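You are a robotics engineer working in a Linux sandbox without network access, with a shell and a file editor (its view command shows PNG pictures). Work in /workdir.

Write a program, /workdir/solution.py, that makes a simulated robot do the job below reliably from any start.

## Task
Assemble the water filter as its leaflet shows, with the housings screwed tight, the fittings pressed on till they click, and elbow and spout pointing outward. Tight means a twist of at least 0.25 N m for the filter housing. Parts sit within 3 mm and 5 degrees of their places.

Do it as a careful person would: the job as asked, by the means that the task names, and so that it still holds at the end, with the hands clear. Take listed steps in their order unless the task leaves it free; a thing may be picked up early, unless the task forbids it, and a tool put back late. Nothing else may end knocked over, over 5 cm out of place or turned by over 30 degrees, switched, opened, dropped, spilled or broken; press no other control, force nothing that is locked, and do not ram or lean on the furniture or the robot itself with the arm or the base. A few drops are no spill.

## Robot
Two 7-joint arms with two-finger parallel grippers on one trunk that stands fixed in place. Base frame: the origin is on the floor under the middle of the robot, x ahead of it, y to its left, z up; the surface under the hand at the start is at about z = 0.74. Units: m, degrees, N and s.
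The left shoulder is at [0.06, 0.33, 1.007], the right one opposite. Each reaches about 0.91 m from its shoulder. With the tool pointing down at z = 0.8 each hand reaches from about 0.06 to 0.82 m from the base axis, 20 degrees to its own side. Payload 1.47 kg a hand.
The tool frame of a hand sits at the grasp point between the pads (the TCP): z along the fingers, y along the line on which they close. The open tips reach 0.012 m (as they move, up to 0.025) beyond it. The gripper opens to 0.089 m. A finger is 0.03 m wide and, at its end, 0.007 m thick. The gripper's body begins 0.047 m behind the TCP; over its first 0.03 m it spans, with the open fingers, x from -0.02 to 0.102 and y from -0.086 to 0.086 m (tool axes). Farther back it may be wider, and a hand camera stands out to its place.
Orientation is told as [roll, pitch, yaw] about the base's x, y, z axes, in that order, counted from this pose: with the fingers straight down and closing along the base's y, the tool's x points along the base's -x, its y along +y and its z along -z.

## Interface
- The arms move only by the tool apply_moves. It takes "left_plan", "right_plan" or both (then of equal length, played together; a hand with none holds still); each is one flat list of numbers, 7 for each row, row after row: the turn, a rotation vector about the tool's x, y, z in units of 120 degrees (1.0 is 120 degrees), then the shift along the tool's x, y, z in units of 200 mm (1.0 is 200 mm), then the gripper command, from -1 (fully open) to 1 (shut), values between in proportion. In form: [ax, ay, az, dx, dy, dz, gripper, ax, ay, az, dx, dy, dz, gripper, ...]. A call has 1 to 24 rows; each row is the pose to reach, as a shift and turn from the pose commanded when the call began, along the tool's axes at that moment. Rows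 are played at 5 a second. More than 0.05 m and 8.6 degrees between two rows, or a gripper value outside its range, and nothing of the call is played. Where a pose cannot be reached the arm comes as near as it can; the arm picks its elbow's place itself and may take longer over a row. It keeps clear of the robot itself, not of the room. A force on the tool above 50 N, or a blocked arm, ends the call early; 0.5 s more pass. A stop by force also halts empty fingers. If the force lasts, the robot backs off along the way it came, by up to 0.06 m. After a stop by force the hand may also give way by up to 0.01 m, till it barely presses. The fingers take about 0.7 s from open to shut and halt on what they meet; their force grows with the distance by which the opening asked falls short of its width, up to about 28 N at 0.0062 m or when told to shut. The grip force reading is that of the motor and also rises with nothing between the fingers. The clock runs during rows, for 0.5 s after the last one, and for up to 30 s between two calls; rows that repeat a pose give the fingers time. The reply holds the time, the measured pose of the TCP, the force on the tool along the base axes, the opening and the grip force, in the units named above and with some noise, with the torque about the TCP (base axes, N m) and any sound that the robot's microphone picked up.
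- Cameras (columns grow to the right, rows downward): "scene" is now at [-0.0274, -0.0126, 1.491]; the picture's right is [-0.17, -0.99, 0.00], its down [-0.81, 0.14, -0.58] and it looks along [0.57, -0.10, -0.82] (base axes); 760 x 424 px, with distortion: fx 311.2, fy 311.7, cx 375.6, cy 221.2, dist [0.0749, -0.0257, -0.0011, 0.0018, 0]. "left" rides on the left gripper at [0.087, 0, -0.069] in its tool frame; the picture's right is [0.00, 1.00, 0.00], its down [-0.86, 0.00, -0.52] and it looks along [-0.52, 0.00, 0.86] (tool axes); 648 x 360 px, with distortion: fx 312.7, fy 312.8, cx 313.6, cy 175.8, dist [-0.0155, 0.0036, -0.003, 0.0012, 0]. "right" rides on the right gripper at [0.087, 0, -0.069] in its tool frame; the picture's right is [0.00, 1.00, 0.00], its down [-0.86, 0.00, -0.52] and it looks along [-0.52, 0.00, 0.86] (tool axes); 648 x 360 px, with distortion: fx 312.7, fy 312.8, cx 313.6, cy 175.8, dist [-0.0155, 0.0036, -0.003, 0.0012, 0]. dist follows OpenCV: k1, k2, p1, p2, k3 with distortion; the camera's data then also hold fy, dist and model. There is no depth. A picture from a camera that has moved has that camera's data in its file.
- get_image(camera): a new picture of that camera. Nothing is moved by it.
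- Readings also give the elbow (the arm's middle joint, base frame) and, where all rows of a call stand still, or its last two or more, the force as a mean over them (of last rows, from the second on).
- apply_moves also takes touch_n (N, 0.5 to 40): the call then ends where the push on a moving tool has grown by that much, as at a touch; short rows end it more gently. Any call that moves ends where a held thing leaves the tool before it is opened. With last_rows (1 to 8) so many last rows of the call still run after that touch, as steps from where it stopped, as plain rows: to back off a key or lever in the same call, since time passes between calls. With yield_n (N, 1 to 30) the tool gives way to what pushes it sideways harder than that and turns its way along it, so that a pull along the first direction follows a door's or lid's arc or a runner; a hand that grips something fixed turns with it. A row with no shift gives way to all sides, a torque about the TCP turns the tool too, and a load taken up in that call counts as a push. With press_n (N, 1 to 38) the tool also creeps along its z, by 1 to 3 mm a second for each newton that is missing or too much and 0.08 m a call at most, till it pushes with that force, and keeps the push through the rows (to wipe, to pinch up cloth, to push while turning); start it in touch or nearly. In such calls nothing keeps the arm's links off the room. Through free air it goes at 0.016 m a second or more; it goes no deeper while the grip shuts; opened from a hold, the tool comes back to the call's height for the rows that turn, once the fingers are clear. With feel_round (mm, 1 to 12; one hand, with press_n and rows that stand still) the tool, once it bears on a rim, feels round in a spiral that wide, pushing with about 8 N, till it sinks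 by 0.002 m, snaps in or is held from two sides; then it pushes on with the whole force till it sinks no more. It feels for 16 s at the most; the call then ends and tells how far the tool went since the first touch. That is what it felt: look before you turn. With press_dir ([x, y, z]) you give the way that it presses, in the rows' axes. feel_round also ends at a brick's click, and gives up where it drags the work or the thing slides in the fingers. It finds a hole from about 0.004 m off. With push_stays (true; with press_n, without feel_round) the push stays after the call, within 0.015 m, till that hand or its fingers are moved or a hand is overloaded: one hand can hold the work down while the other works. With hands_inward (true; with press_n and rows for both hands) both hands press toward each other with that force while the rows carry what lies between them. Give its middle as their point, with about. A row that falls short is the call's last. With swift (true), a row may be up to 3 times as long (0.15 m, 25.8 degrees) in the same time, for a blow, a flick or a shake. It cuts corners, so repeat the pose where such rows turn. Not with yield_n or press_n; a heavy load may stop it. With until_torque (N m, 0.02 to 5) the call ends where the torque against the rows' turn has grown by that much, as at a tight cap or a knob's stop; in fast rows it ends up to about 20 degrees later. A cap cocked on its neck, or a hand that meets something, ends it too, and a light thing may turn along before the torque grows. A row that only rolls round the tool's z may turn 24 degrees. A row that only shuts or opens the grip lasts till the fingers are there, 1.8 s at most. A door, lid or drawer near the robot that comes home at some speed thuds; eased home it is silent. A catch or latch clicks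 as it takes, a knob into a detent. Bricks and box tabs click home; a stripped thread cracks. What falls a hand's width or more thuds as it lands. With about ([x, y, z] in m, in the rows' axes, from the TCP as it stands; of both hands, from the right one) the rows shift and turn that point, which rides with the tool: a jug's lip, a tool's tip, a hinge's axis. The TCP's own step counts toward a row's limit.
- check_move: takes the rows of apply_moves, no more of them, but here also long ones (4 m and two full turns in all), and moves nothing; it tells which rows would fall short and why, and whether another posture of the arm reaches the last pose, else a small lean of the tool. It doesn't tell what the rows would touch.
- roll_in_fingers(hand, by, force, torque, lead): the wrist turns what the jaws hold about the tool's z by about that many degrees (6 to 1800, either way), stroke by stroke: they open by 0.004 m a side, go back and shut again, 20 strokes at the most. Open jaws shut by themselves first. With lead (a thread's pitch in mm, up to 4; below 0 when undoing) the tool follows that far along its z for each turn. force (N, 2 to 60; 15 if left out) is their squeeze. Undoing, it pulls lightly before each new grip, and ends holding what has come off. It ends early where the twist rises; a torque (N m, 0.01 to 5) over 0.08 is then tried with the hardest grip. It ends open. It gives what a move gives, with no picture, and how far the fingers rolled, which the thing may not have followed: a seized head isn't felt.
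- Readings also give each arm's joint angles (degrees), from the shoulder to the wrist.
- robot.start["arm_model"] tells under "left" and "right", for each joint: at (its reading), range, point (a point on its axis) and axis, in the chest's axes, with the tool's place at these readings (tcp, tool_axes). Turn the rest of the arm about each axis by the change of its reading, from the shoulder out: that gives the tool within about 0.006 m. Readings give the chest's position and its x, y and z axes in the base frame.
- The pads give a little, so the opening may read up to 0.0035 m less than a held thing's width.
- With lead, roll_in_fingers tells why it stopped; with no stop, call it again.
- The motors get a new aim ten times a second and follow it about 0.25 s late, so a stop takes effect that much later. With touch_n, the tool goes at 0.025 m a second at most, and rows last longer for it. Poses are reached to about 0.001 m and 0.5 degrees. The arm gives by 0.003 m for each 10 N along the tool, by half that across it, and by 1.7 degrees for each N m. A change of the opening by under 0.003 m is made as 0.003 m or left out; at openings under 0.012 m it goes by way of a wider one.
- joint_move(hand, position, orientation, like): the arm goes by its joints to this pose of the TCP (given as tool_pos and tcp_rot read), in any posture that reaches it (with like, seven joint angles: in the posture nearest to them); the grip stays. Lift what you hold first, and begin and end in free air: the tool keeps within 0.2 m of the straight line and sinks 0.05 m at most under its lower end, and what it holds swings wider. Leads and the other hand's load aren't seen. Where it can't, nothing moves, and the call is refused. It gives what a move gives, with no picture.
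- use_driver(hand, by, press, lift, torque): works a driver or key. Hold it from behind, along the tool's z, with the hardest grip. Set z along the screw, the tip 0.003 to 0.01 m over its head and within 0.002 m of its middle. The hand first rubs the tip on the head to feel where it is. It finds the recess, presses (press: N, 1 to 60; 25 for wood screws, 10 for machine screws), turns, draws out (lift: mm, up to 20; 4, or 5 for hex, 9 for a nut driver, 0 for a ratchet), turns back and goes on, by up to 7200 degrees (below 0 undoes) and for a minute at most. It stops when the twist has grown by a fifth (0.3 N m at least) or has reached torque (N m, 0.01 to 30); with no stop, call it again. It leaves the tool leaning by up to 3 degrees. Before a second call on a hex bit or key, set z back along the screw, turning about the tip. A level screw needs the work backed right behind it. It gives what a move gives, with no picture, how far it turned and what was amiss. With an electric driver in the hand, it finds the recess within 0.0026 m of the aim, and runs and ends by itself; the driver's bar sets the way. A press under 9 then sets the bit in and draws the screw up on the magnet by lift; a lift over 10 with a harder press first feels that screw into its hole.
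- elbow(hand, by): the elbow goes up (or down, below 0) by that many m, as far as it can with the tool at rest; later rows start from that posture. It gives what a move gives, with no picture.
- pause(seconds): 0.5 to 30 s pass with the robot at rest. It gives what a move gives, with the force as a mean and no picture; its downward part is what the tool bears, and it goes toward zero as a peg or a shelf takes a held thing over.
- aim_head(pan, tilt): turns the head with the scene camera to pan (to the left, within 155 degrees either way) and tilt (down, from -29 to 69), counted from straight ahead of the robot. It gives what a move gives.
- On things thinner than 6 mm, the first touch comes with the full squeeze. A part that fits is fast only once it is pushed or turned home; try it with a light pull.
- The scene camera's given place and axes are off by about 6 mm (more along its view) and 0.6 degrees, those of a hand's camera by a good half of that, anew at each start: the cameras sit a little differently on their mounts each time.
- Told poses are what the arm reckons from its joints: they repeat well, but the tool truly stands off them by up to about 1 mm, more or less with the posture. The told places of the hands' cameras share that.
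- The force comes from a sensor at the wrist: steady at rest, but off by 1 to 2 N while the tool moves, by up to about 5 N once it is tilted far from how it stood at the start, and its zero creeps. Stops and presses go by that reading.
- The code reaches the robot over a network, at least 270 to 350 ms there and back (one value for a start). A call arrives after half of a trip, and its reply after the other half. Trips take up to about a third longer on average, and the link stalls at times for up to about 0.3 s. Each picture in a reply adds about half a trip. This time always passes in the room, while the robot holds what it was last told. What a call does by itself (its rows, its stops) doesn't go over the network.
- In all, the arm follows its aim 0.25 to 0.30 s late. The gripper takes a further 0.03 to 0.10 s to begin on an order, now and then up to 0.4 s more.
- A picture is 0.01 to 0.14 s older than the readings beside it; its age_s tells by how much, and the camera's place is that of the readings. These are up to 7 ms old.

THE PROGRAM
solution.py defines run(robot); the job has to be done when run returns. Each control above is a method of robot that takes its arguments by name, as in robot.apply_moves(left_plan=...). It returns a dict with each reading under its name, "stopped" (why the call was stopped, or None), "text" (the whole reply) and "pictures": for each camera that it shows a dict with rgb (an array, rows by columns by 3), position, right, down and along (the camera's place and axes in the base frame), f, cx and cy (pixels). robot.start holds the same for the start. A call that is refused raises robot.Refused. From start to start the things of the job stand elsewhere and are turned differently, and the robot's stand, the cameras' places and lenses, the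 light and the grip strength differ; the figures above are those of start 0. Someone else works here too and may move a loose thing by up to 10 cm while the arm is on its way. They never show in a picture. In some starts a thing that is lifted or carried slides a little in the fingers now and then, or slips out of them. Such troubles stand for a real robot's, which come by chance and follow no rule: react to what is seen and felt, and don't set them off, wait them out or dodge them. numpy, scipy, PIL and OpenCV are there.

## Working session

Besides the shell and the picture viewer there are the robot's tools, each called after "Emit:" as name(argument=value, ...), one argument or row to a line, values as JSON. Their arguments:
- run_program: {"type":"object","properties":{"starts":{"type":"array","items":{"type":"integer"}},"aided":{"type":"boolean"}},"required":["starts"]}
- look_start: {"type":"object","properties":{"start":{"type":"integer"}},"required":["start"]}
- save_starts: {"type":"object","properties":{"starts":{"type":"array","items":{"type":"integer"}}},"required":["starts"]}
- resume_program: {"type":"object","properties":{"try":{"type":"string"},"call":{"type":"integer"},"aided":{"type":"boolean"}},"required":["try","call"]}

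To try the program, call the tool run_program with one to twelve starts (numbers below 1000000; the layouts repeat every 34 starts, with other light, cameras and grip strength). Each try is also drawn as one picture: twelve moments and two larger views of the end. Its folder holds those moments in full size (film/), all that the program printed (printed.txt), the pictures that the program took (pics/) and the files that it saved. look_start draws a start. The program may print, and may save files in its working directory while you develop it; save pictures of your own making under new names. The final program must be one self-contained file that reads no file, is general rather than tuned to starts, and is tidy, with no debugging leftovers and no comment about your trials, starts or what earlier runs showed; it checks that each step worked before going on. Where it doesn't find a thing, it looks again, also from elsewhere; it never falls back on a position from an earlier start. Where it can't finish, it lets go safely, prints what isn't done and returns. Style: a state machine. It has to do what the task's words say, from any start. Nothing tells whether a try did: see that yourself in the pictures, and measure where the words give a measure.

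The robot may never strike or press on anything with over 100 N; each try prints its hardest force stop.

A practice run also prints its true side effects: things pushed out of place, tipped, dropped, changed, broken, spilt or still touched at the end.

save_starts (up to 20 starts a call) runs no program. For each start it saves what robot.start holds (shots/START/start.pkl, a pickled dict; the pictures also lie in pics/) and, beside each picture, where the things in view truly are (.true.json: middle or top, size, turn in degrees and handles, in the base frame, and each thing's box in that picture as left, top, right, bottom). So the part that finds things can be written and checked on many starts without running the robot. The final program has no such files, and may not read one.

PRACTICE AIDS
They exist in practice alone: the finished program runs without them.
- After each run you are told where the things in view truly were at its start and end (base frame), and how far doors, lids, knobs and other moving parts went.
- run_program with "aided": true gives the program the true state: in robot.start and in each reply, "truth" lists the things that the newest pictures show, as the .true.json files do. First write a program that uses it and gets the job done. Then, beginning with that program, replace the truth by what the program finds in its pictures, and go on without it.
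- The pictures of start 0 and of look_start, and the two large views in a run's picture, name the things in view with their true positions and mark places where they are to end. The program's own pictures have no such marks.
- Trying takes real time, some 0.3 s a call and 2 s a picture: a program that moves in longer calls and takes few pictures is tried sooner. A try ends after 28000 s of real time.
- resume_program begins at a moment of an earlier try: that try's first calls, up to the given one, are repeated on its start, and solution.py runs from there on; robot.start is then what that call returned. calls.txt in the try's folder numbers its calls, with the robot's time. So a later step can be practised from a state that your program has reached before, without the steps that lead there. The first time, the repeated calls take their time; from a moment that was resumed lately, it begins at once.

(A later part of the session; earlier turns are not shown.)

Emit:
run_program(
  starts=[90,93,92,96,97,98,100,101,102,106,107,109],
  aided=true,
)

```text
start 90: the program ran to its end; ended at 1440 s after 678 calls; force stops 0; side effects: none; picture: runs/027_start90/film.png
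truly, at the start (base frame, m): filter base middle [0.52, 0.005, 0.771], turned -90.0 degrees; sealing ring middle [0.434, 0.383, 0.758], turned -88.0 degrees; sediment cartridge middle [0.576, 0.288, 0.798], turned -5.0 degrees; cartridge plug middle [0.604, 0.368, 0.763], turned -175.0 degrees; sealing ring middle [0.438, 0.296, 0.758], turned -88.0 degrees; carbon cartridge middle [0.652, 0.051, 0.79], turned 104.0 degrees; cartridge plug middle [0.523, 0.3, 0.765], turned -88.0 degrees; sealing ring middle [0.441, 0.209, 0.758], turned -88.0 degrees; resin cartridge middle [0.47, 0.502, 0.79], turned -143.0 degrees; cartridge plug middle [0.376, 0.259, 0.755], turned -167.0 degrees; filter housing middle [0.347, -0.152, 0.772], turned 107.0 degrees; filter housing middle [0.577, -0.308, 0.776], turned 4.0 degrees; filter housing middle [0.678, -0.407, 0.768], turned 38.0 degrees; inlet elbow middle [0.373, 0.057, 0.749], turned 168.0 degrees; pressure gauge middle [0.476, -0.25, 0.765], turned 61.0 degrees; flow knob middle [0.559, -0.454, 0.754], turned -167.0 degrees
truly, at the end (base frame, m): filter base middle [0.52, 0.005, 0.771], turned -90.0 degrees; sealing ring middle [0.552, 0.091, 0.778], turned -152.0 degrees; sediment cartridge middle [0.553, 0.092, 0.826], turned -47.0 degrees; cartridge plug middle [0.553, 0.091, 0.879], turned 137.0 degrees; sealing ring middle [0.552, -0.083, 0.778], turned -176.0 degrees; carbon cartridge middle [0.552, 0.005, 0.826], turned 109.0 degrees; cartridge plug middle [0.552, -0.082, 0.879], turned -73.0 degrees; sealing ring middle [0.552, 0.005, 0.778], turned -75.0 degrees; resin cartridge middle [0.552, -0.082, 0.826], turned 106.0 degrees; cartridge plug middle [0.552, 0.005, 0.879], turned 118.0 degrees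; filter housing middle [0.552, 0.005, 0.843], turned 140.0 degrees; filter housing middle [0.552, 0.092, 0.843], turned 51.0 degrees; filter housing middle [0.552, -0.082, 0.843], turned -91.0 degrees; inlet elbow middle [0.47, 0.122, 0.792], turned -90.0 degrees; pressure gauge middle [0.47, 0.045, 0.793], turned 103.0 degrees; flow knob middle [0.47, -0.03, 0.788], turned -153.0 degrees
0 mishaps; ['The filter is assembled.'] (elbow yaw -180) real 2372 s, sim 1440 s

start 93: the program ran to its end; ended at 1685 s after 780 calls; force stops 0; side effects: none; picture: runs/027_start93/film.png
truly, at the start (base frame, m): filter base middle [0.605, 0.02, 0.771], turned -80.0 degrees; sealing ring middle [0.57, 0.392, 0.758], turned -90.0 degrees; sediment cartridge middle [0.755, 0.354, 0.798], turned 137.0 degrees; sealing ring middle [0.57, 0.305, 0.758], turned -90.0 degrees; carbon cartridge middle [0.79, 0.131, 0.758], turned -164.0 degrees; cartridge plug middle [0.734, 0.239, 0.763], turned -84.0 degrees; sealing ring middle [0.57, 0.218, 0.758], turned -90.0 degrees; resin cartridge middle [0.687, 0.54, 0.79], turned -64.0 degrees; cartridge plug middle [0.471, 0.077, 0.755], turned 105.0 degrees; filter housing middle [0.608, -0.186, 0.775], turned 100.0 degrees; filter housing middle [0.732, -0.294, 0.81], turned -90.0 degrees; filter housing middle [0.567, -0.577, 0.768], turned 15.0 degrees; inlet elbow middle [0.829, -0.47, 0.749], turned 128.0 degrees; pressure gauge middle [0.589, -0.329, 0.765], turned -80.0 degrees; flow knob middle [0.681, -0.221, 0.76], turned 122.0 degrees; filter spout middle [0.632, -0.335, 0.836], turned 90.0 degrees
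truly, at the end (base frame, m): filter base middle [0.604, 0.02, 0.771], turned -81.0 degrees; sealing ring middle [0.622, 0.111, 0.778], turned -95.0 degrees; sediment cartridge middle [0.622, 0.111, 0.826], turned 128.0 degrees; cartridge plug middle [0.622, 0.111, 0.879], turned -134.0 degrees; sealing ring middle [0.649, -0.061, 0.778], turned 86.0 degrees; carbon cartridge middle [0.636, 0.025, 0.826], turned -162.0 degrees; cartridge plug middle [0.649, -0.061, 0.879], turned -100.0 degrees; sealing ring middle [0.635, 0.024, 0.778], turned -128.0 degrees; resin cartridge middle [0.649, -0.061, 0.826], turned -169.0 degrees; cartridge plug middle [0.636, 0.025, 0.879], turned 93.0 degrees; filter housing middle [0.635, 0.025, 0.843], turned 165.0 degrees; filter housing middle [0.649, -0.061, 0.843], turned -88.0 degrees; filter housing middle [0.621, 0.111, 0.843], turned -125.0 degrees; inlet elbow middle [0.536, 0.127, 0.792], turned -81.0 degrees; pressure gauge middle [0.548, 0.051, 0.793], turned -41.0 degrees; flow knob middle [0.56, -0.023, 0.788], turned 38.0 degrees
2 mishaps; ['The filter is assembled.'] (elbow yaw -180) real 2733 s, sim 1684 s

start 92: the program ran to its end; ended at 1509 s after 701 calls; force stops 0; side effects: none; picture: runs/027_start92/film.png
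truly, at the start (base frame, m): filter base middle [0.555, -0.104, 0.771], turned -91.0 degrees; sealing ring middle [0.42, 0.292, 0.758], turned -90.0 degrees; sediment cartridge middle [0.567, 0.207, 0.798], turned 167.0 degrees; cartridge plug middle [0.587, 0.146, 0.763], turned 19.0 degrees; sealing ring middle [0.42, 0.205, 0.758], turned -90.0 degrees; carbon cartridge middle [0.402, 0.378, 0.79], turned -23.0 degrees; cartridge plug middle [0.59, 0.274, 0.763], turned 64.0 degrees; sealing ring middle [0.42, 0.118, 0.758], turned -90.0 degrees; resin cartridge middle [0.495, 0.402, 0.79], turned -58.0 degrees; cartridge plug middle [0.376, 0.028, 0.755], turned -34.0 degrees; filter housing middle [0.387, -0.147, 0.768], turned -107.0 degrees; filter housing middle [0.596, -0.406, 0.776], turned 47.0 degrees; filter housing middle [0.335, -0.479, 0.768], turned -145.0 degrees; inlet elbow middle [0.346, -0.541, 0.749], turned -3.0 degrees; pressure gauge middle [0.486, -0.336, 0.765], turned 104.0 degrees; flow knob middle [0.552, -0.298, 0.76], turned -6.0 degrees
truly, at the end (base frame, m): filter base middle [0.553, -0.105, 0.771], turned -91.0 degrees; sealing ring middle [0.582, -0.192, 0.778], turned -176.0 degrees; sediment cartridge middle [0.587, -0.019, 0.826], turned 126.0 degrees; cartridge plug middle [0.585, -0.105, 0.879], turned 24.0 degrees; sealing ring middle [0.584, -0.105, 0.778], turned -143.0 degrees; carbon cartridge middle [0.585, -0.106, 0.826], turned 39.0 degrees; cartridge plug middle [0.583, -0.193, 0.879], turned -99.0 degrees; sealing ring middle [0.586, -0.019, 0.778], turned -117.0 degrees; resin cartridge middle [0.583, -0.193, 0.826], turned 123.0 degrees; cartridge plug middle [0.587, -0.019, 0.879], turned -17.0 degrees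; filter housing middle [0.586, -0.018, 0.843], turned 155.0 degrees; filter housing middle [0.583, -0.192, 0.843], turned -71.0 degrees; filter housing middle [0.585, -0.105, 0.843], turned 166.0 degrees; inlet elbow middle [0.505, 0.013, 0.792], turned -91.0 degrees; pressure gauge middle [0.503, -0.064, 0.793], turned 112.0 degrees; flow knob middle [0.502, -0.139, 0.788], turned 44.0 degrees
1 mishaps; ['The filter is assembled.'] (elbow yaw -180) real 2480 s, sim 1509 s

start 96: the program ran to its end; ended at 1582 s after 743 calls; force stops 0; side effects: none; picture: runs/027_start96/film.png
truly, at the start (base frame, m): filter base middle [0.643, -0.036, 0.771], turned -88.0 degrees; sealing ring middle [0.52, 0.342, 0.758], turned -90.0 degrees; sediment cartridge middle [0.665, 0.318, 0.798], turned 94.0 degrees; cartridge plug middle [0.605, 0.325, 0.765], turned -90.0 degrees; sealing ring middle [0.52, 0.255, 0.758], turned -90.0 degrees; carbon cartridge middle [0.679, 0.466, 0.79], turned -100.0 degrees; cartridge plug middle [0.671, 0.256, 0.763], turned 80.0 degrees; sealing ring middle [0.52, 0.168, 0.758], turned -90.0 degrees; resin cartridge middle [0.454, 0.213, 0.79], turned 121.0 degrees; cartridge plug middle [0.775, 0.334, 0.755], turned 53.0 degrees; filter housing middle [0.481, -0.191, 0.773], turned 90.0 degrees; filter housing middle [0.682, -0.37, 0.776], turned -130.0 degrees; filter housing middle [0.592, -0.246, 0.776], turned 91.0 degrees; inlet elbow middle [0.674, -0.548, 0.749], turned 14.0 degrees; pressure gauge middle [0.538, -0.324, 0.765], turned 127.0 degrees; flow knob middle [0.785, -0.205, 0.752], turned -91.0 degrees
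truly, at the end (base frame, m): filter base middle [0.642, -0.036, 0.771], turned -88.0 degrees; sealing ring middle [0.676, -0.122, 0.778], turned 69.0 degrees; sediment cartridge middle [0.672, 0.052, 0.826], turned 50.0 degrees; cartridge plug middle [0.672, 0.051, 0.879], turned -178.0 degrees; sealing ring middle [0.671, 0.052, 0.778], turned -63.0 degrees; carbon cartridge middle [0.674, -0.036, 0.826], turned -120.0 degrees; cartridge plug middle [0.674, -0.035, 0.879], turned 29.0 degrees; sealing ring middle [0.674, -0.036, 0.778], turned -124.0 degrees; resin cartridge middle [0.676, -0.122, 0.826], turned 82.0 degrees; cartridge plug middle [0.676, -0.121, 0.879], turned 53.0 degrees; filter housing middle [0.674, -0.035, 0.843], turned -142.0 degrees; filter housing middle [0.676, -0.122, 0.843], turned 169.0 degrees; filter housing middle [0.671, 0.052, 0.843], turned 141.0 degrees; inlet elbow middle [0.589, 0.079, 0.792], turned -89.0 degrees; pressure gauge middle [0.591, 0.002, 0.793], turned 171.0 degrees; flow knob middle [0.593, -0.073, 0.788], turned -80.0 degrees
2 mishaps; ['The filter is assembled.'] (elbow yaw 179) real 2467 s, sim 1581 s

start 97: the program ran to its end; ended at 1567 s after 739 calls; force stops 0; side effects: none; picture: runs/027_start97/film.png
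truly, at the start (base frame, m): filter base middle [0.589, 0.017, 0.771], turned -87.0 degrees; sealing ring middle [0.47, 0.392, 0.758], turned -90.0 degrees; sediment cartridge middle [0.667, 0.279, 0.798], turned -169.0 degrees; cartridge plug middle [0.589, 0.365, 0.763], turned -167.0 degrees; sealing ring middle [0.47, 0.305, 0.758], turned -90.0 degrees; carbon cartridge middle [0.406, 0.113, 0.79], turned -51.0 degrees; cartridge plug middle [0.524, 0.286, 0.762], turned -79.0 degrees; sealing ring middle [0.47, 0.218, 0.758], turned -90.0 degrees; resin cartridge middle [0.715, 0.197, 0.79], turned 93.0 degrees; cartridge plug middle [0.581, 0.456, 0.755], turned -159.0 degrees; filter housing middle [0.436, 0.0, 0.768], turned -117.0 degrees; filter housing middle [0.476, -0.343, 0.776], turned 147.0 degrees; filter housing middle [0.632, -0.191, 0.775], turned 121.0 degrees; inlet elbow middle [0.458, -0.148, 0.749], turned 146.0 degrees; pressure gauge middle [0.513, -0.24, 0.765], turned 21.0 degrees; flow knob middle [0.461, -0.498, 0.752], turned 61.0 degrees
truly, at the end (base frame, m): filter base middle [0.585, 0.017, 0.771], turned -87.0 degrees; sealing ring middle [0.612, 0.106, 0.778], turned -110.0 degrees; sediment cartridge middle [0.612, 0.105, 0.826], turned -173.0 degrees; cartridge plug middle [0.618, 0.019, 0.879], turned 118.0 degrees; sealing ring middle [0.622, -0.068, 0.778], turned -50.0 degrees; carbon cartridge middle [0.618, 0.018, 0.826], turned -105.0 degrees; cartridge plug middle [0.612, 0.105, 0.879], turned -18.0 degrees; sealing ring middle [0.617, 0.018, 0.778], turned -160.0 degrees; resin cartridge middle [0.622, -0.068, 0.826], turned 56.0 degrees; cartridge plug middle [0.622, -0.068, 0.879], turned 97.0 degrees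; filter housing middle [0.617, 0.018, 0.843], turned -170.0 degrees; filter housing middle [0.612, 0.105, 0.843], turned 146.0 degrees; filter housing middle [0.622, -0.068, 0.843], turned -82.0 degrees; inlet elbow middle [0.529, 0.131, 0.792], turned -87.0 degrees; pressure gauge middle [0.533, 0.054, 0.793], turned 50.0 degrees; flow knob middle [0.537, -0.021, 0.788], turned 124.0 degrees
2 mishaps; ['The filter is assembled.'] (elbow yaw -180) real 2504 s, sim 1566 s

start 98: the program ran to its end; ended at 1533 s after 711 calls; force stops 0; side effects: none; picture: runs/027_start98/film.png
truly, at the start (base frame, m): filter base middle [0.569, 0.053, 0.771], turned -74.0 degrees; sealing ring middle [0.52, 0.442, 0.758], turned -90.0 degrees; sediment cartridge middle [0.686, 0.417, 0.798], turned -115.0 degrees; cartridge plug middle [0.576, 0.381, 0.762], turned 20.0 degrees; sealing ring middle [0.52, 0.355, 0.758], turned -90.0 degrees; carbon cartridge middle [0.416, 0.235, 0.79], turned 109.0 degrees; cartridge plug middle [0.675, 0.288, 0.763], turned 96.0 degrees; sealing ring middle [0.52, 0.268, 0.758], turned -90.0 degrees; resin cartridge middle [0.43, 0.453, 0.79], turned -14.0 degrees; cartridge plug middle [0.744, 0.084, 0.755], turned 36.0 degrees; filter housing middle [0.604, -0.437, 0.768], turned -128.0 degrees; filter housing middle [0.666, -0.283, 0.776], turned 169.0 degrees; filter housing middle [0.726, -0.426, 0.772], turned -88.0 degrees; inlet elbow middle [0.725, -0.341, 0.757], turned 154.0 degrees; pressure gauge middle [0.531, -0.253, 0.765], turned 95.0 degrees; flow knob middle [0.76, -0.073, 0.752], turned 25.0 degrees
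truly, at the end (base frame, m): filter base middle [0.57, 0.054, 0.771], turned -74.0 degrees; sealing ring middle [0.577, 0.147, 0.778], turned -90.0 degrees; sediment cartridge middle [0.577, 0.146, 0.826], turned -169.0 degrees; cartridge plug middle [0.577, 0.146, 0.879], turned -122.0 degrees; sealing ring middle [0.601, 0.063, 0.778], turned -84.0 degrees; carbon cartridge middle [0.601, 0.062, 0.826], turned 148.0 degrees; cartridge plug middle [0.625, -0.021, 0.879], turned 45.0 degrees; sealing ring middle [0.624, -0.021, 0.778], turned -77.0 degrees; resin cartridge middle [0.625, -0.021, 0.826], turned -57.0 degrees; cartridge plug middle [0.601, 0.062, 0.879], turned 43.0 degrees; filter housing middle [0.601, 0.063, 0.843], turned -177.0 degrees; filter housing middle [0.625, -0.021, 0.843], turned -172.0 degrees; filter housing middle [0.577, 0.146, 0.843], turned 94.0 degrees; inlet elbow middle [0.49, 0.153, 0.792], turned -74.0 degrees; pressure gauge middle [0.511, 0.079, 0.793], turned 166.0 degrees; flow knob middle [0.531, 0.006, 0.788], turned 52.0 degrees
0 mishaps; ['The filter is assembled.'] (elbow yaw -180) real 2501 s, sim 1532 s

start 100: the program ran to its end; ended at 1721 s after 785 calls; force stops 0; side effects: none; picture: runs/027_start100/film.png
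truly, at the start (base frame, m): filter base middle [0.548, -0.072, 0.771], turned -148.0 degrees; sealing ring middle [0.47, 0.292, 0.758], turned -90.0 degrees; sediment cartridge middle [0.661, 0.187, 0.798], turned -1.0 degrees; cartridge plug middle [0.555, 0.275, 0.765], turned -90.0 degrees; sealing ring middle [0.47, 0.205, 0.758], turned -90.0 degrees; carbon cartridge middle [0.593, 0.389, 0.758], turned 1.0 degrees; cartridge plug middle [0.555, 0.205, 0.765], turned -90.0 degrees; sealing ring middle [0.47, 0.118, 0.758], turned -90.0 degrees; resin cartridge middle [0.506, 0.412, 0.79], turned -163.0 degrees; cartridge plug middle [0.39, 0.112, 0.755], turned 132.0 degrees; filter housing middle [0.676, -0.307, 0.775], turned 0.0 degrees; filter housing middle [0.543, -0.328, 0.776], turned -53.0 degrees; filter housing middle [0.518, -0.564, 0.768], turned -114.0 degrees; inlet elbow middle [0.544, -0.615, 0.749], turned -59.0 degrees; pressure gauge middle [0.663, -0.39, 0.765], turned 26.0 degrees; flow knob middle [0.76, -0.543, 0.752], turned 159.0 degrees
truly, at the end (base frame, m): filter base middle [0.547, -0.073, 0.771], turned -149.0 degrees; sealing ring middle [0.488, -0.145, 0.778], turned -90.0 degrees; sediment cartridge middle [0.638, -0.056, 0.826], turned -35.0 degrees; cartridge plug middle [0.488, -0.146, 0.879], turned 178.0 degrees; sealing ring middle [0.563, -0.101, 0.778], turned -72.0 degrees; carbon cartridge middle [0.563, -0.1, 0.826], turned -18.0 degrees; cartridge plug middle [0.563, -0.101, 0.879], turned -166.0 degrees; sealing ring middle [0.637, -0.056, 0.778], turned -133.0 degrees; resin cartridge middle [0.488, -0.146, 0.826], turned 144.0 degrees; cartridge plug middle [0.638, -0.057, 0.879], turned 88.0 degrees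; filter housing middle [0.563, -0.101, 0.843], turned -117.0 degrees; filter housing middle [0.638, -0.057, 0.843], turned -86.0 degrees; filter housing middle [0.488, -0.145, 0.843], turned 173.0 degrees; inlet elbow middle [0.622, 0.029, 0.792], turned -150.0 degrees; pressure gauge middle [0.556, -0.01, 0.793], turned -179.0 degrees; flow knob middle [0.491, -0.048, 0.788], turned 80.0 degrees
1 mishaps; ['The filter is assembled.'] (elbow yaw 179) real 2737 s, sim 1720 s

start 101: the program ran to its end; ended at 1747 s after 822 calls; force stops 0; side effects: none; picture: runs/027_start101/film.png
truly, at the start (base frame, m): filter base middle [0.652, 0.012, 0.771], turned -90.0 degrees; sealing ring middle [0.52, 0.392, 0.758], turned -90.0 degrees; sediment cartridge middle [0.717, 0.238, 0.798], turned 88.0 degrees; cartridge plug middle [0.653, 0.362, 0.763], turned -118.0 degrees; sealing ring middle [0.52, 0.305, 0.758], turned -90.0 degrees; carbon cartridge middle [0.605, 0.193, 0.798], turned -40.0 degrees; cartridge plug middle [0.643, 0.292, 0.762], turned 124.0 degrees; sealing ring middle [0.52, 0.218, 0.758], turned -90.0 degrees; resin cartridge middle [0.766, 0.464, 0.79], turned 168.0 degrees; cartridge plug middle [0.51, -0.1, 0.755], turned 96.0 degrees; filter housing middle [0.486, -0.429, 0.768], turned -53.0 degrees; filter housing middle [0.688, -0.306, 0.776], turned -64.0 degrees; filter housing middle [0.706, -0.442, 0.772], turned -93.0 degrees; inlet elbow middle [0.486, 0.098, 0.749], turned -73.0 degrees; pressure gauge middle [0.6, -0.209, 0.765], turned -59.0 degrees; flow knob middle [0.577, -0.369, 0.76], turned -126.0 degrees
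truly, at the end (base frame, m): filter base middle [0.65, 0.011, 0.771], turned -91.0 degrees; sealing ring middle [0.683, 0.097, 0.778], turned -122.0 degrees; sediment cartridge middle [0.683, 0.098, 0.826], turned 68.0 degrees; cartridge plug middle [0.683, 0.098, 0.879], turned -144.0 degrees; sealing ring middle [0.681, -0.076, 0.778], turned 56.0 degrees; carbon cartridge middle [0.682, 0.011, 0.826], turned 25.0 degrees; cartridge plug middle [0.681, -0.076, 0.879], turned 75.0 degrees; sealing ring middle [0.682, 0.011, 0.778], turned -168.0 degrees; resin cartridge middle [0.681, -0.076, 0.826], turned 74.0 degrees; cartridge plug middle [0.682, 0.011, 0.879], turned 132.0 degrees; filter housing middle [0.681, -0.076, 0.843], turned -146.0 degrees; filter housing middle [0.682, 0.011, 0.843], turned -145.0 degrees; filter housing middle [0.683, 0.098, 0.843], turned 97.0 degrees; inlet elbow middle [0.602, 0.129, 0.792], turned -92.0 degrees; pressure gauge middle [0.6, 0.052, 0.793], turned -49.0 degrees; flow knob middle [0.599, -0.023, 0.788], turned -14.0 degrees
3 mishaps; ['The filter is assembled.'] (elbow yaw 179) real 2725 s, sim 1746 s

start 102: the program ran to its end; ended at 1607 s after 723 calls; force stops 0; side effects: none; picture: runs/027_start102/film.png
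truly, at the start (base frame, m): filter base middle [0.512, -0.115, 0.771], turned 22.0 degrees; sealing ring middle [0.42, 0.292, 0.758], turned -90.0 degrees; sediment cartridge middle [0.619, 0.226, 0.798], turned 162.0 degrees; cartridge plug middle [0.505, 0.275, 0.765], turned -90.0 degrees; sealing ring middle [0.42, 0.205, 0.758], turned -90.0 degrees; carbon cartridge middle [0.457, 0.407, 0.79], turned 21.0 degrees; cartridge plug middle [0.534, 0.133, 0.762], turned 118.0 degrees; sealing ring middle [0.42, 0.118, 0.758], turned -90.0 degrees; resin cartridge middle [0.342, 0.102, 0.79], turned -43.0 degrees; cartridge plug middle [0.591, 0.049, 0.755], turned -43.0 degrees; filter housing middle [0.622, -0.308, 0.776], turned 0.0 degrees; filter housing middle [0.524, -0.341, 0.776], turned -31.0 degrees; filter housing middle [0.534, -0.544, 0.773], turned -90.0 degrees; inlet elbow middle [0.338, -0.341, 0.749], turned 3.0 degrees; pressure gauge middle [0.547, -0.414, 0.765], turned 29.0 degrees; flow knob middle [0.451, -0.475, 0.76], turned -90.0 degrees
truly, at the end (base frame, m): filter base middle [0.508, -0.113, 0.771], turned 22.0 degrees; sealing ring middle [0.415, -0.116, 0.778], turned -180.0 degrees; sediment cartridge middle [0.416, -0.116, 0.826], turned 143.0 degrees; cartridge plug middle [0.415, -0.116, 0.879], turned -103.0 degrees; sealing ring middle [0.495, -0.083, 0.778], turned -146.0 degrees; carbon cartridge middle [0.495, -0.083, 0.826], turned 16.0 degrees; cartridge plug middle [0.496, -0.083, 0.879], turned 85.0 degrees; sealing ring middle [0.577, -0.051, 0.778], turned -105.0 degrees; resin cartridge middle [0.576, -0.051, 0.826], turned -30.0 degrees; cartridge plug middle [0.576, -0.051, 0.879], turned -35.0 degrees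; filter housing middle [0.496, -0.084, 0.843], turned -110.0 degrees; filter housing middle [0.576, -0.051, 0.843], turned 148.0 degrees; filter housing middle [0.415, -0.116, 0.843], turned 65.0 degrees; inlet elbow middle [0.418, -0.204, 0.792], turned 25.0 degrees; pressure gauge middle [0.489, -0.175, 0.793], turned 9.0 degrees; flow knob middle [0.559, -0.146, 0.788], turned -39.0 degrees
3 mishaps; ['The filter is assembled.'] (elbow yaw -177) real 2604 s, sim 1606 s

start 106: the program ran to its end; ended at 1445 s after 677 calls; force stops 0; side effects: none; picture: runs/027_start106/film.png
truly, at the start (base frame, m): filter base middle [0.637, 0.022, 0.771], turned -90.0 degrees; sealing ring middle [0.52, 0.392, 0.758], turned -90.0 degrees; sediment cartridge middle [0.675, 0.286, 0.798], turned -126.0 degrees; cartridge plug middle [0.574, 0.38, 0.762], turned 98.0 degrees; sealing ring middle [0.52, 0.305, 0.758], turned -90.0 degrees; carbon cartridge middle [0.799, 0.165, 0.787], turned 115.0 degrees; cartridge plug middle [0.688, 0.37, 0.763], turned -8.0 degrees; sealing ring middle [0.52, 0.218, 0.758], turned -90.0 degrees; resin cartridge middle [0.444, 0.427, 0.79], turned 159.0 degrees; cartridge plug middle [0.524, 0.466, 0.755], turned 104.0 degrees; filter housing middle [0.592, -0.201, 0.776], turned -56.0 degrees; filter housing middle [0.694, -0.284, 0.81], turned -95.0 degrees; filter housing middle [0.651, -0.467, 0.768], turned -96.0 degrees; inlet elbow middle [0.815, -0.412, 0.749], turned 167.0 degrees; pressure gauge middle [0.504, -0.243, 0.765], turned 78.0 degrees; flow knob middle [0.504, -0.091, 0.752], turned -158.0 degrees
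truly, at the end (base frame, m): filter base middle [0.634, 0.023, 0.771], turned -89.0 degrees; sealing ring middle [0.664, 0.11, 0.778], turned -75.0 degrees; sediment cartridge middle [0.665, 0.11, 0.826], turned -150.0 degrees; cartridge plug middle [0.666, 0.11, 0.879], turned 65.0 degrees; sealing ring middle [0.667, -0.064, 0.778], turned -6.0 degrees; carbon cartridge middle [0.665, 0.023, 0.826], turned 174.0 degrees; cartridge plug middle [0.666, 0.023, 0.879], turned -57.0 degrees; sealing ring middle [0.665, 0.023, 0.778], turned -149.0 degrees; resin cartridge middle [0.667, -0.064, 0.826], turned 24.0 degrees; cartridge plug middle [0.667, -0.064, 0.879], turned -9.0 degrees; filter housing middle [0.667, -0.064, 0.843], turned -146.0 degrees; filter housing middle [0.666, 0.023, 0.843], turned -58.0 degrees; filter housing middle [0.665, 0.11, 0.843], turned 156.0 degrees; inlet elbow middle [0.583, 0.139, 0.792], turned -90.0 degrees; pressure gauge middle [0.583, 0.062, 0.793], turned 70.0 degrees; flow knob middle [0.584, -0.013, 0.788], turned 102.0 degrees
0 mishaps; ['The filter is assembled.'] (elbow yaw 179) real 2347 s, sim 1444 s

start 107: the program ran to its end; ended at 1445 s after 673 calls; force stops 0; side effects: none; picture: runs/027_start107/film.png
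truly, at the start (base frame, m): filter base middle [0.506, -0.186, 0.771], turned -91.0 degrees; sealing ring middle [0.42, 0.192, 0.758], turned -90.0 degrees; sediment cartridge middle [0.618, 0.119, 0.798], turned 115.0 degrees; cartridge plug middle [0.505, 0.175, 0.765], turned -90.0 degrees; sealing ring middle [0.42, 0.105, 0.758], turned -90.0 degrees; carbon cartridge middle [0.406, 0.285, 0.79], turned 120.0 degrees; cartridge plug middle [0.561, 0.081, 0.763], turned -88.0 degrees; sealing ring middle [0.42, 0.018, 0.758], turned -90.0 degrees; resin cartridge middle [0.564, 0.018, 0.798], turned 94.0 degrees; cartridge plug middle [0.633, 0.258, 0.755], turned 142.0 degrees; filter housing middle [0.642, -0.659, 0.768], turned 49.0 degrees; filter housing middle [0.61, -0.496, 0.81], turned -92.0 degrees; filter housing middle [0.631, -0.233, 0.768], turned -114.0 degrees; inlet elbow middle [0.386, -0.16, 0.749], turned -134.0 degrees; pressure gauge middle [0.426, -0.522, 0.765], turned -145.0 degrees; flow knob middle [0.357, -0.408, 0.752], turned -131.0 degrees
truly, at the end (base frame, m): filter base middle [0.504, -0.186, 0.771], turned -91.0 degrees; sealing ring middle [0.535, -0.274, 0.778], turned -120.0 degrees; sediment cartridge middle [0.538, -0.1, 0.826], turned 83.0 degrees; cartridge plug middle [0.537, -0.187, 0.879], turned -164.0 degrees; sealing ring middle [0.536, -0.186, 0.778], turned -135.0 degrees; carbon cartridge middle [0.536, -0.187, 0.826], turned 3.0 degrees; cartridge plug middle [0.539, -0.1, 0.879], turned -134.0 degrees; sealing ring middle [0.538, -0.1, 0.778], turned -113.0 degrees; resin cartridge middle [0.535, -0.273, 0.826], turned 44.0 degrees; cartridge plug middle [0.535, -0.273, 0.879], turned -155.0 degrees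; filter housing middle [0.534, -0.274, 0.843], turned -134.0 degrees; filter housing middle [0.536, -0.187, 0.843], turned -37.0 degrees; filter housing middle [0.537, -0.1, 0.843], turned 79.0 degrees; inlet elbow middle [0.456, -0.068, 0.792], turned -92.0 degrees; pressure gauge middle [0.455, -0.145, 0.793], turned -116.0 degrees; flow knob middle [0.453, -0.22, 0.788], turned -39.0 degrees
0 mishaps; ['The filter is assembled.'] (elbow yaw 179) real 2378 s, sim 1445 s

start 109: the program ran to its end; ended at 1516 s after 688 calls; force stops 0; side effects: none; picture: runs/027_start109/film.png
truly, at the start (base frame, m): filter base middle [0.526, -0.025, 0.771], turned 177.0 degrees; sealing ring middle [0.47, 0.342, 0.758], turned -90.0 degrees; sediment cartridge middle [0.605, 0.196, 0.798], turned 176.0 degrees; cartridge plug middle [0.668, 0.22, 0.763], turned -76.0 degrees; sealing ring middle [0.47, 0.255, 0.758], turned -90.0 degrees; carbon cartridge middle [0.652, 0.14, 0.798], turned -102.0 degrees; cartridge plug middle [0.589, 0.252, 0.763], turned -100.0 degrees; sealing ring middle [0.47, 0.168, 0.758], turned -90.0 degrees; resin cartridge middle [0.767, 0.338, 0.79], turned 44.0 degrees; cartridge plug middle [0.716, 0.076, 0.755], turned 40.0 degrees; filter housing middle [0.485, -0.506, 0.772], turned -100.0 degrees; filter housing middle [0.655, -0.347, 0.81], turned -90.0 degrees; filter housing middle [0.626, -0.431, 0.775], turned -79.0 degrees; inlet elbow middle [0.393, -0.148, 0.749], turned -157.0 degrees; pressure gauge middle [0.456, -0.305, 0.765], turned 85.0 degrees; flow knob middle [0.434, -0.177, 0.752], turned -43.0 degrees
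truly, at the end (base frame, m): filter base middle [0.528, -0.029, 0.771], turned 173.0 degrees; sealing ring middle [0.438, -0.05, 0.778], turned -99.0 degrees; sediment cartridge middle [0.61, -0.071, 0.826], turned 119.0 degrees; cartridge plug middle [0.61, -0.071, 0.879], turned -134.0 degrees; sealing ring middle [0.523, -0.06, 0.778], turned -86.0 degrees; carbon cartridge middle [0.524, -0.061, 0.826], turned -113.0 degrees; cartridge plug middle [0.524, -0.061, 0.879], turned -158.0 degrees; sealing ring middle [0.61, -0.071, 0.778], turned -127.0 degrees; resin cartridge middle [0.438, -0.05, 0.826], turned -36.0 degrees; cartridge plug middle [0.438, -0.051, 0.879], turned -35.0 degrees; filter housing middle [0.437, -0.05, 0.843], turned -116.0 degrees; filter housing middle [0.61, -0.071, 0.843], turned -88.0 degrees; filter housing middle [0.524, -0.061, 0.843], turned -122.0 degrees; inlet elbow middle [0.65, 0.007, 0.792], turned 174.0 degrees; pressure gauge middle [0.573, 0.016, 0.793], turned 180.0 degrees; flow knob middle [0.499, 0.025, 0.788], turned -83.0 degrees
0 mishaps; ['The filter is assembled.'] (elbow yaw -179) real 2516 s, sim 1515 s
```

```bash
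cd /workdir && cp -r src dev/src_v7 && wc -l src/* && cat dev/build.sh && grep ^While runs/027_*/trace.txt | cut -c1-220
```

```text
    18 src/00_head.py
   115 src/10_geometry.py
   191 src/20_shapes.py
   154 src/30_kinematics.py
   182 src/40_camera.py
   401 src/50_sight.py
   217 src/55_scene.py
   119 src/60_grasps.py
   280 src/65_planner.py
   178 src/68_tasks.py
   113 src/70_arm.py
   565 src/80_job.py
  2533 total
#!/bin/bash
# build.sh [final | extra files...]
cd /workdir
if [ "$1" = final ]; then cat src/[0-9]*.py > solution.py; else cat src/[0-9]*.py dev/wrap.py "$@" > solution.py; fi
python -c "compile(open('solution.py').read(),'solution.py','exec')" && wc -l solution.py
runs/027_start100/trace.txt:While in 'insert': the spout stops 16 mm over its place
runs/027_start101/trace.txt:While in 'align': the held thing left the tool
runs/027_start101/trace.txt:While in 'check': the plug is not seen where it was put
runs/027_start101/trace.txt:While in 'check': the plug is not seen where it was put
runs/027_start102/trace.txt:While in 'align': the resin has shifted in the fingers
runs/027_start102/trace.txt:While in 'check': the resin is not seen where it was put
runs/027_start102/trace.txt:While in 'grasp': the held thing left the tool
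runs/027_start92/trace.txt:While in 'grasp': the held thing left the tool
runs/027_start93/trace.txt:While in 'carry': the left hand met something on its way
runs/027_start93/trace.txt:While in 'carry': the left hand met something on its way
runs/027_start96/trace.txt:While in 'insert': the held thing left the tool
runs/027_start96/trace.txt:While in 'grasp': the hand met something on its way to the elbow
runs/027_start97/trace.txt:While in 'grasp': the fingers closed to 0 mm on the gauge
runs/027_start97/trace.txt:While in 'reach': things near the gauge are not where they were
```

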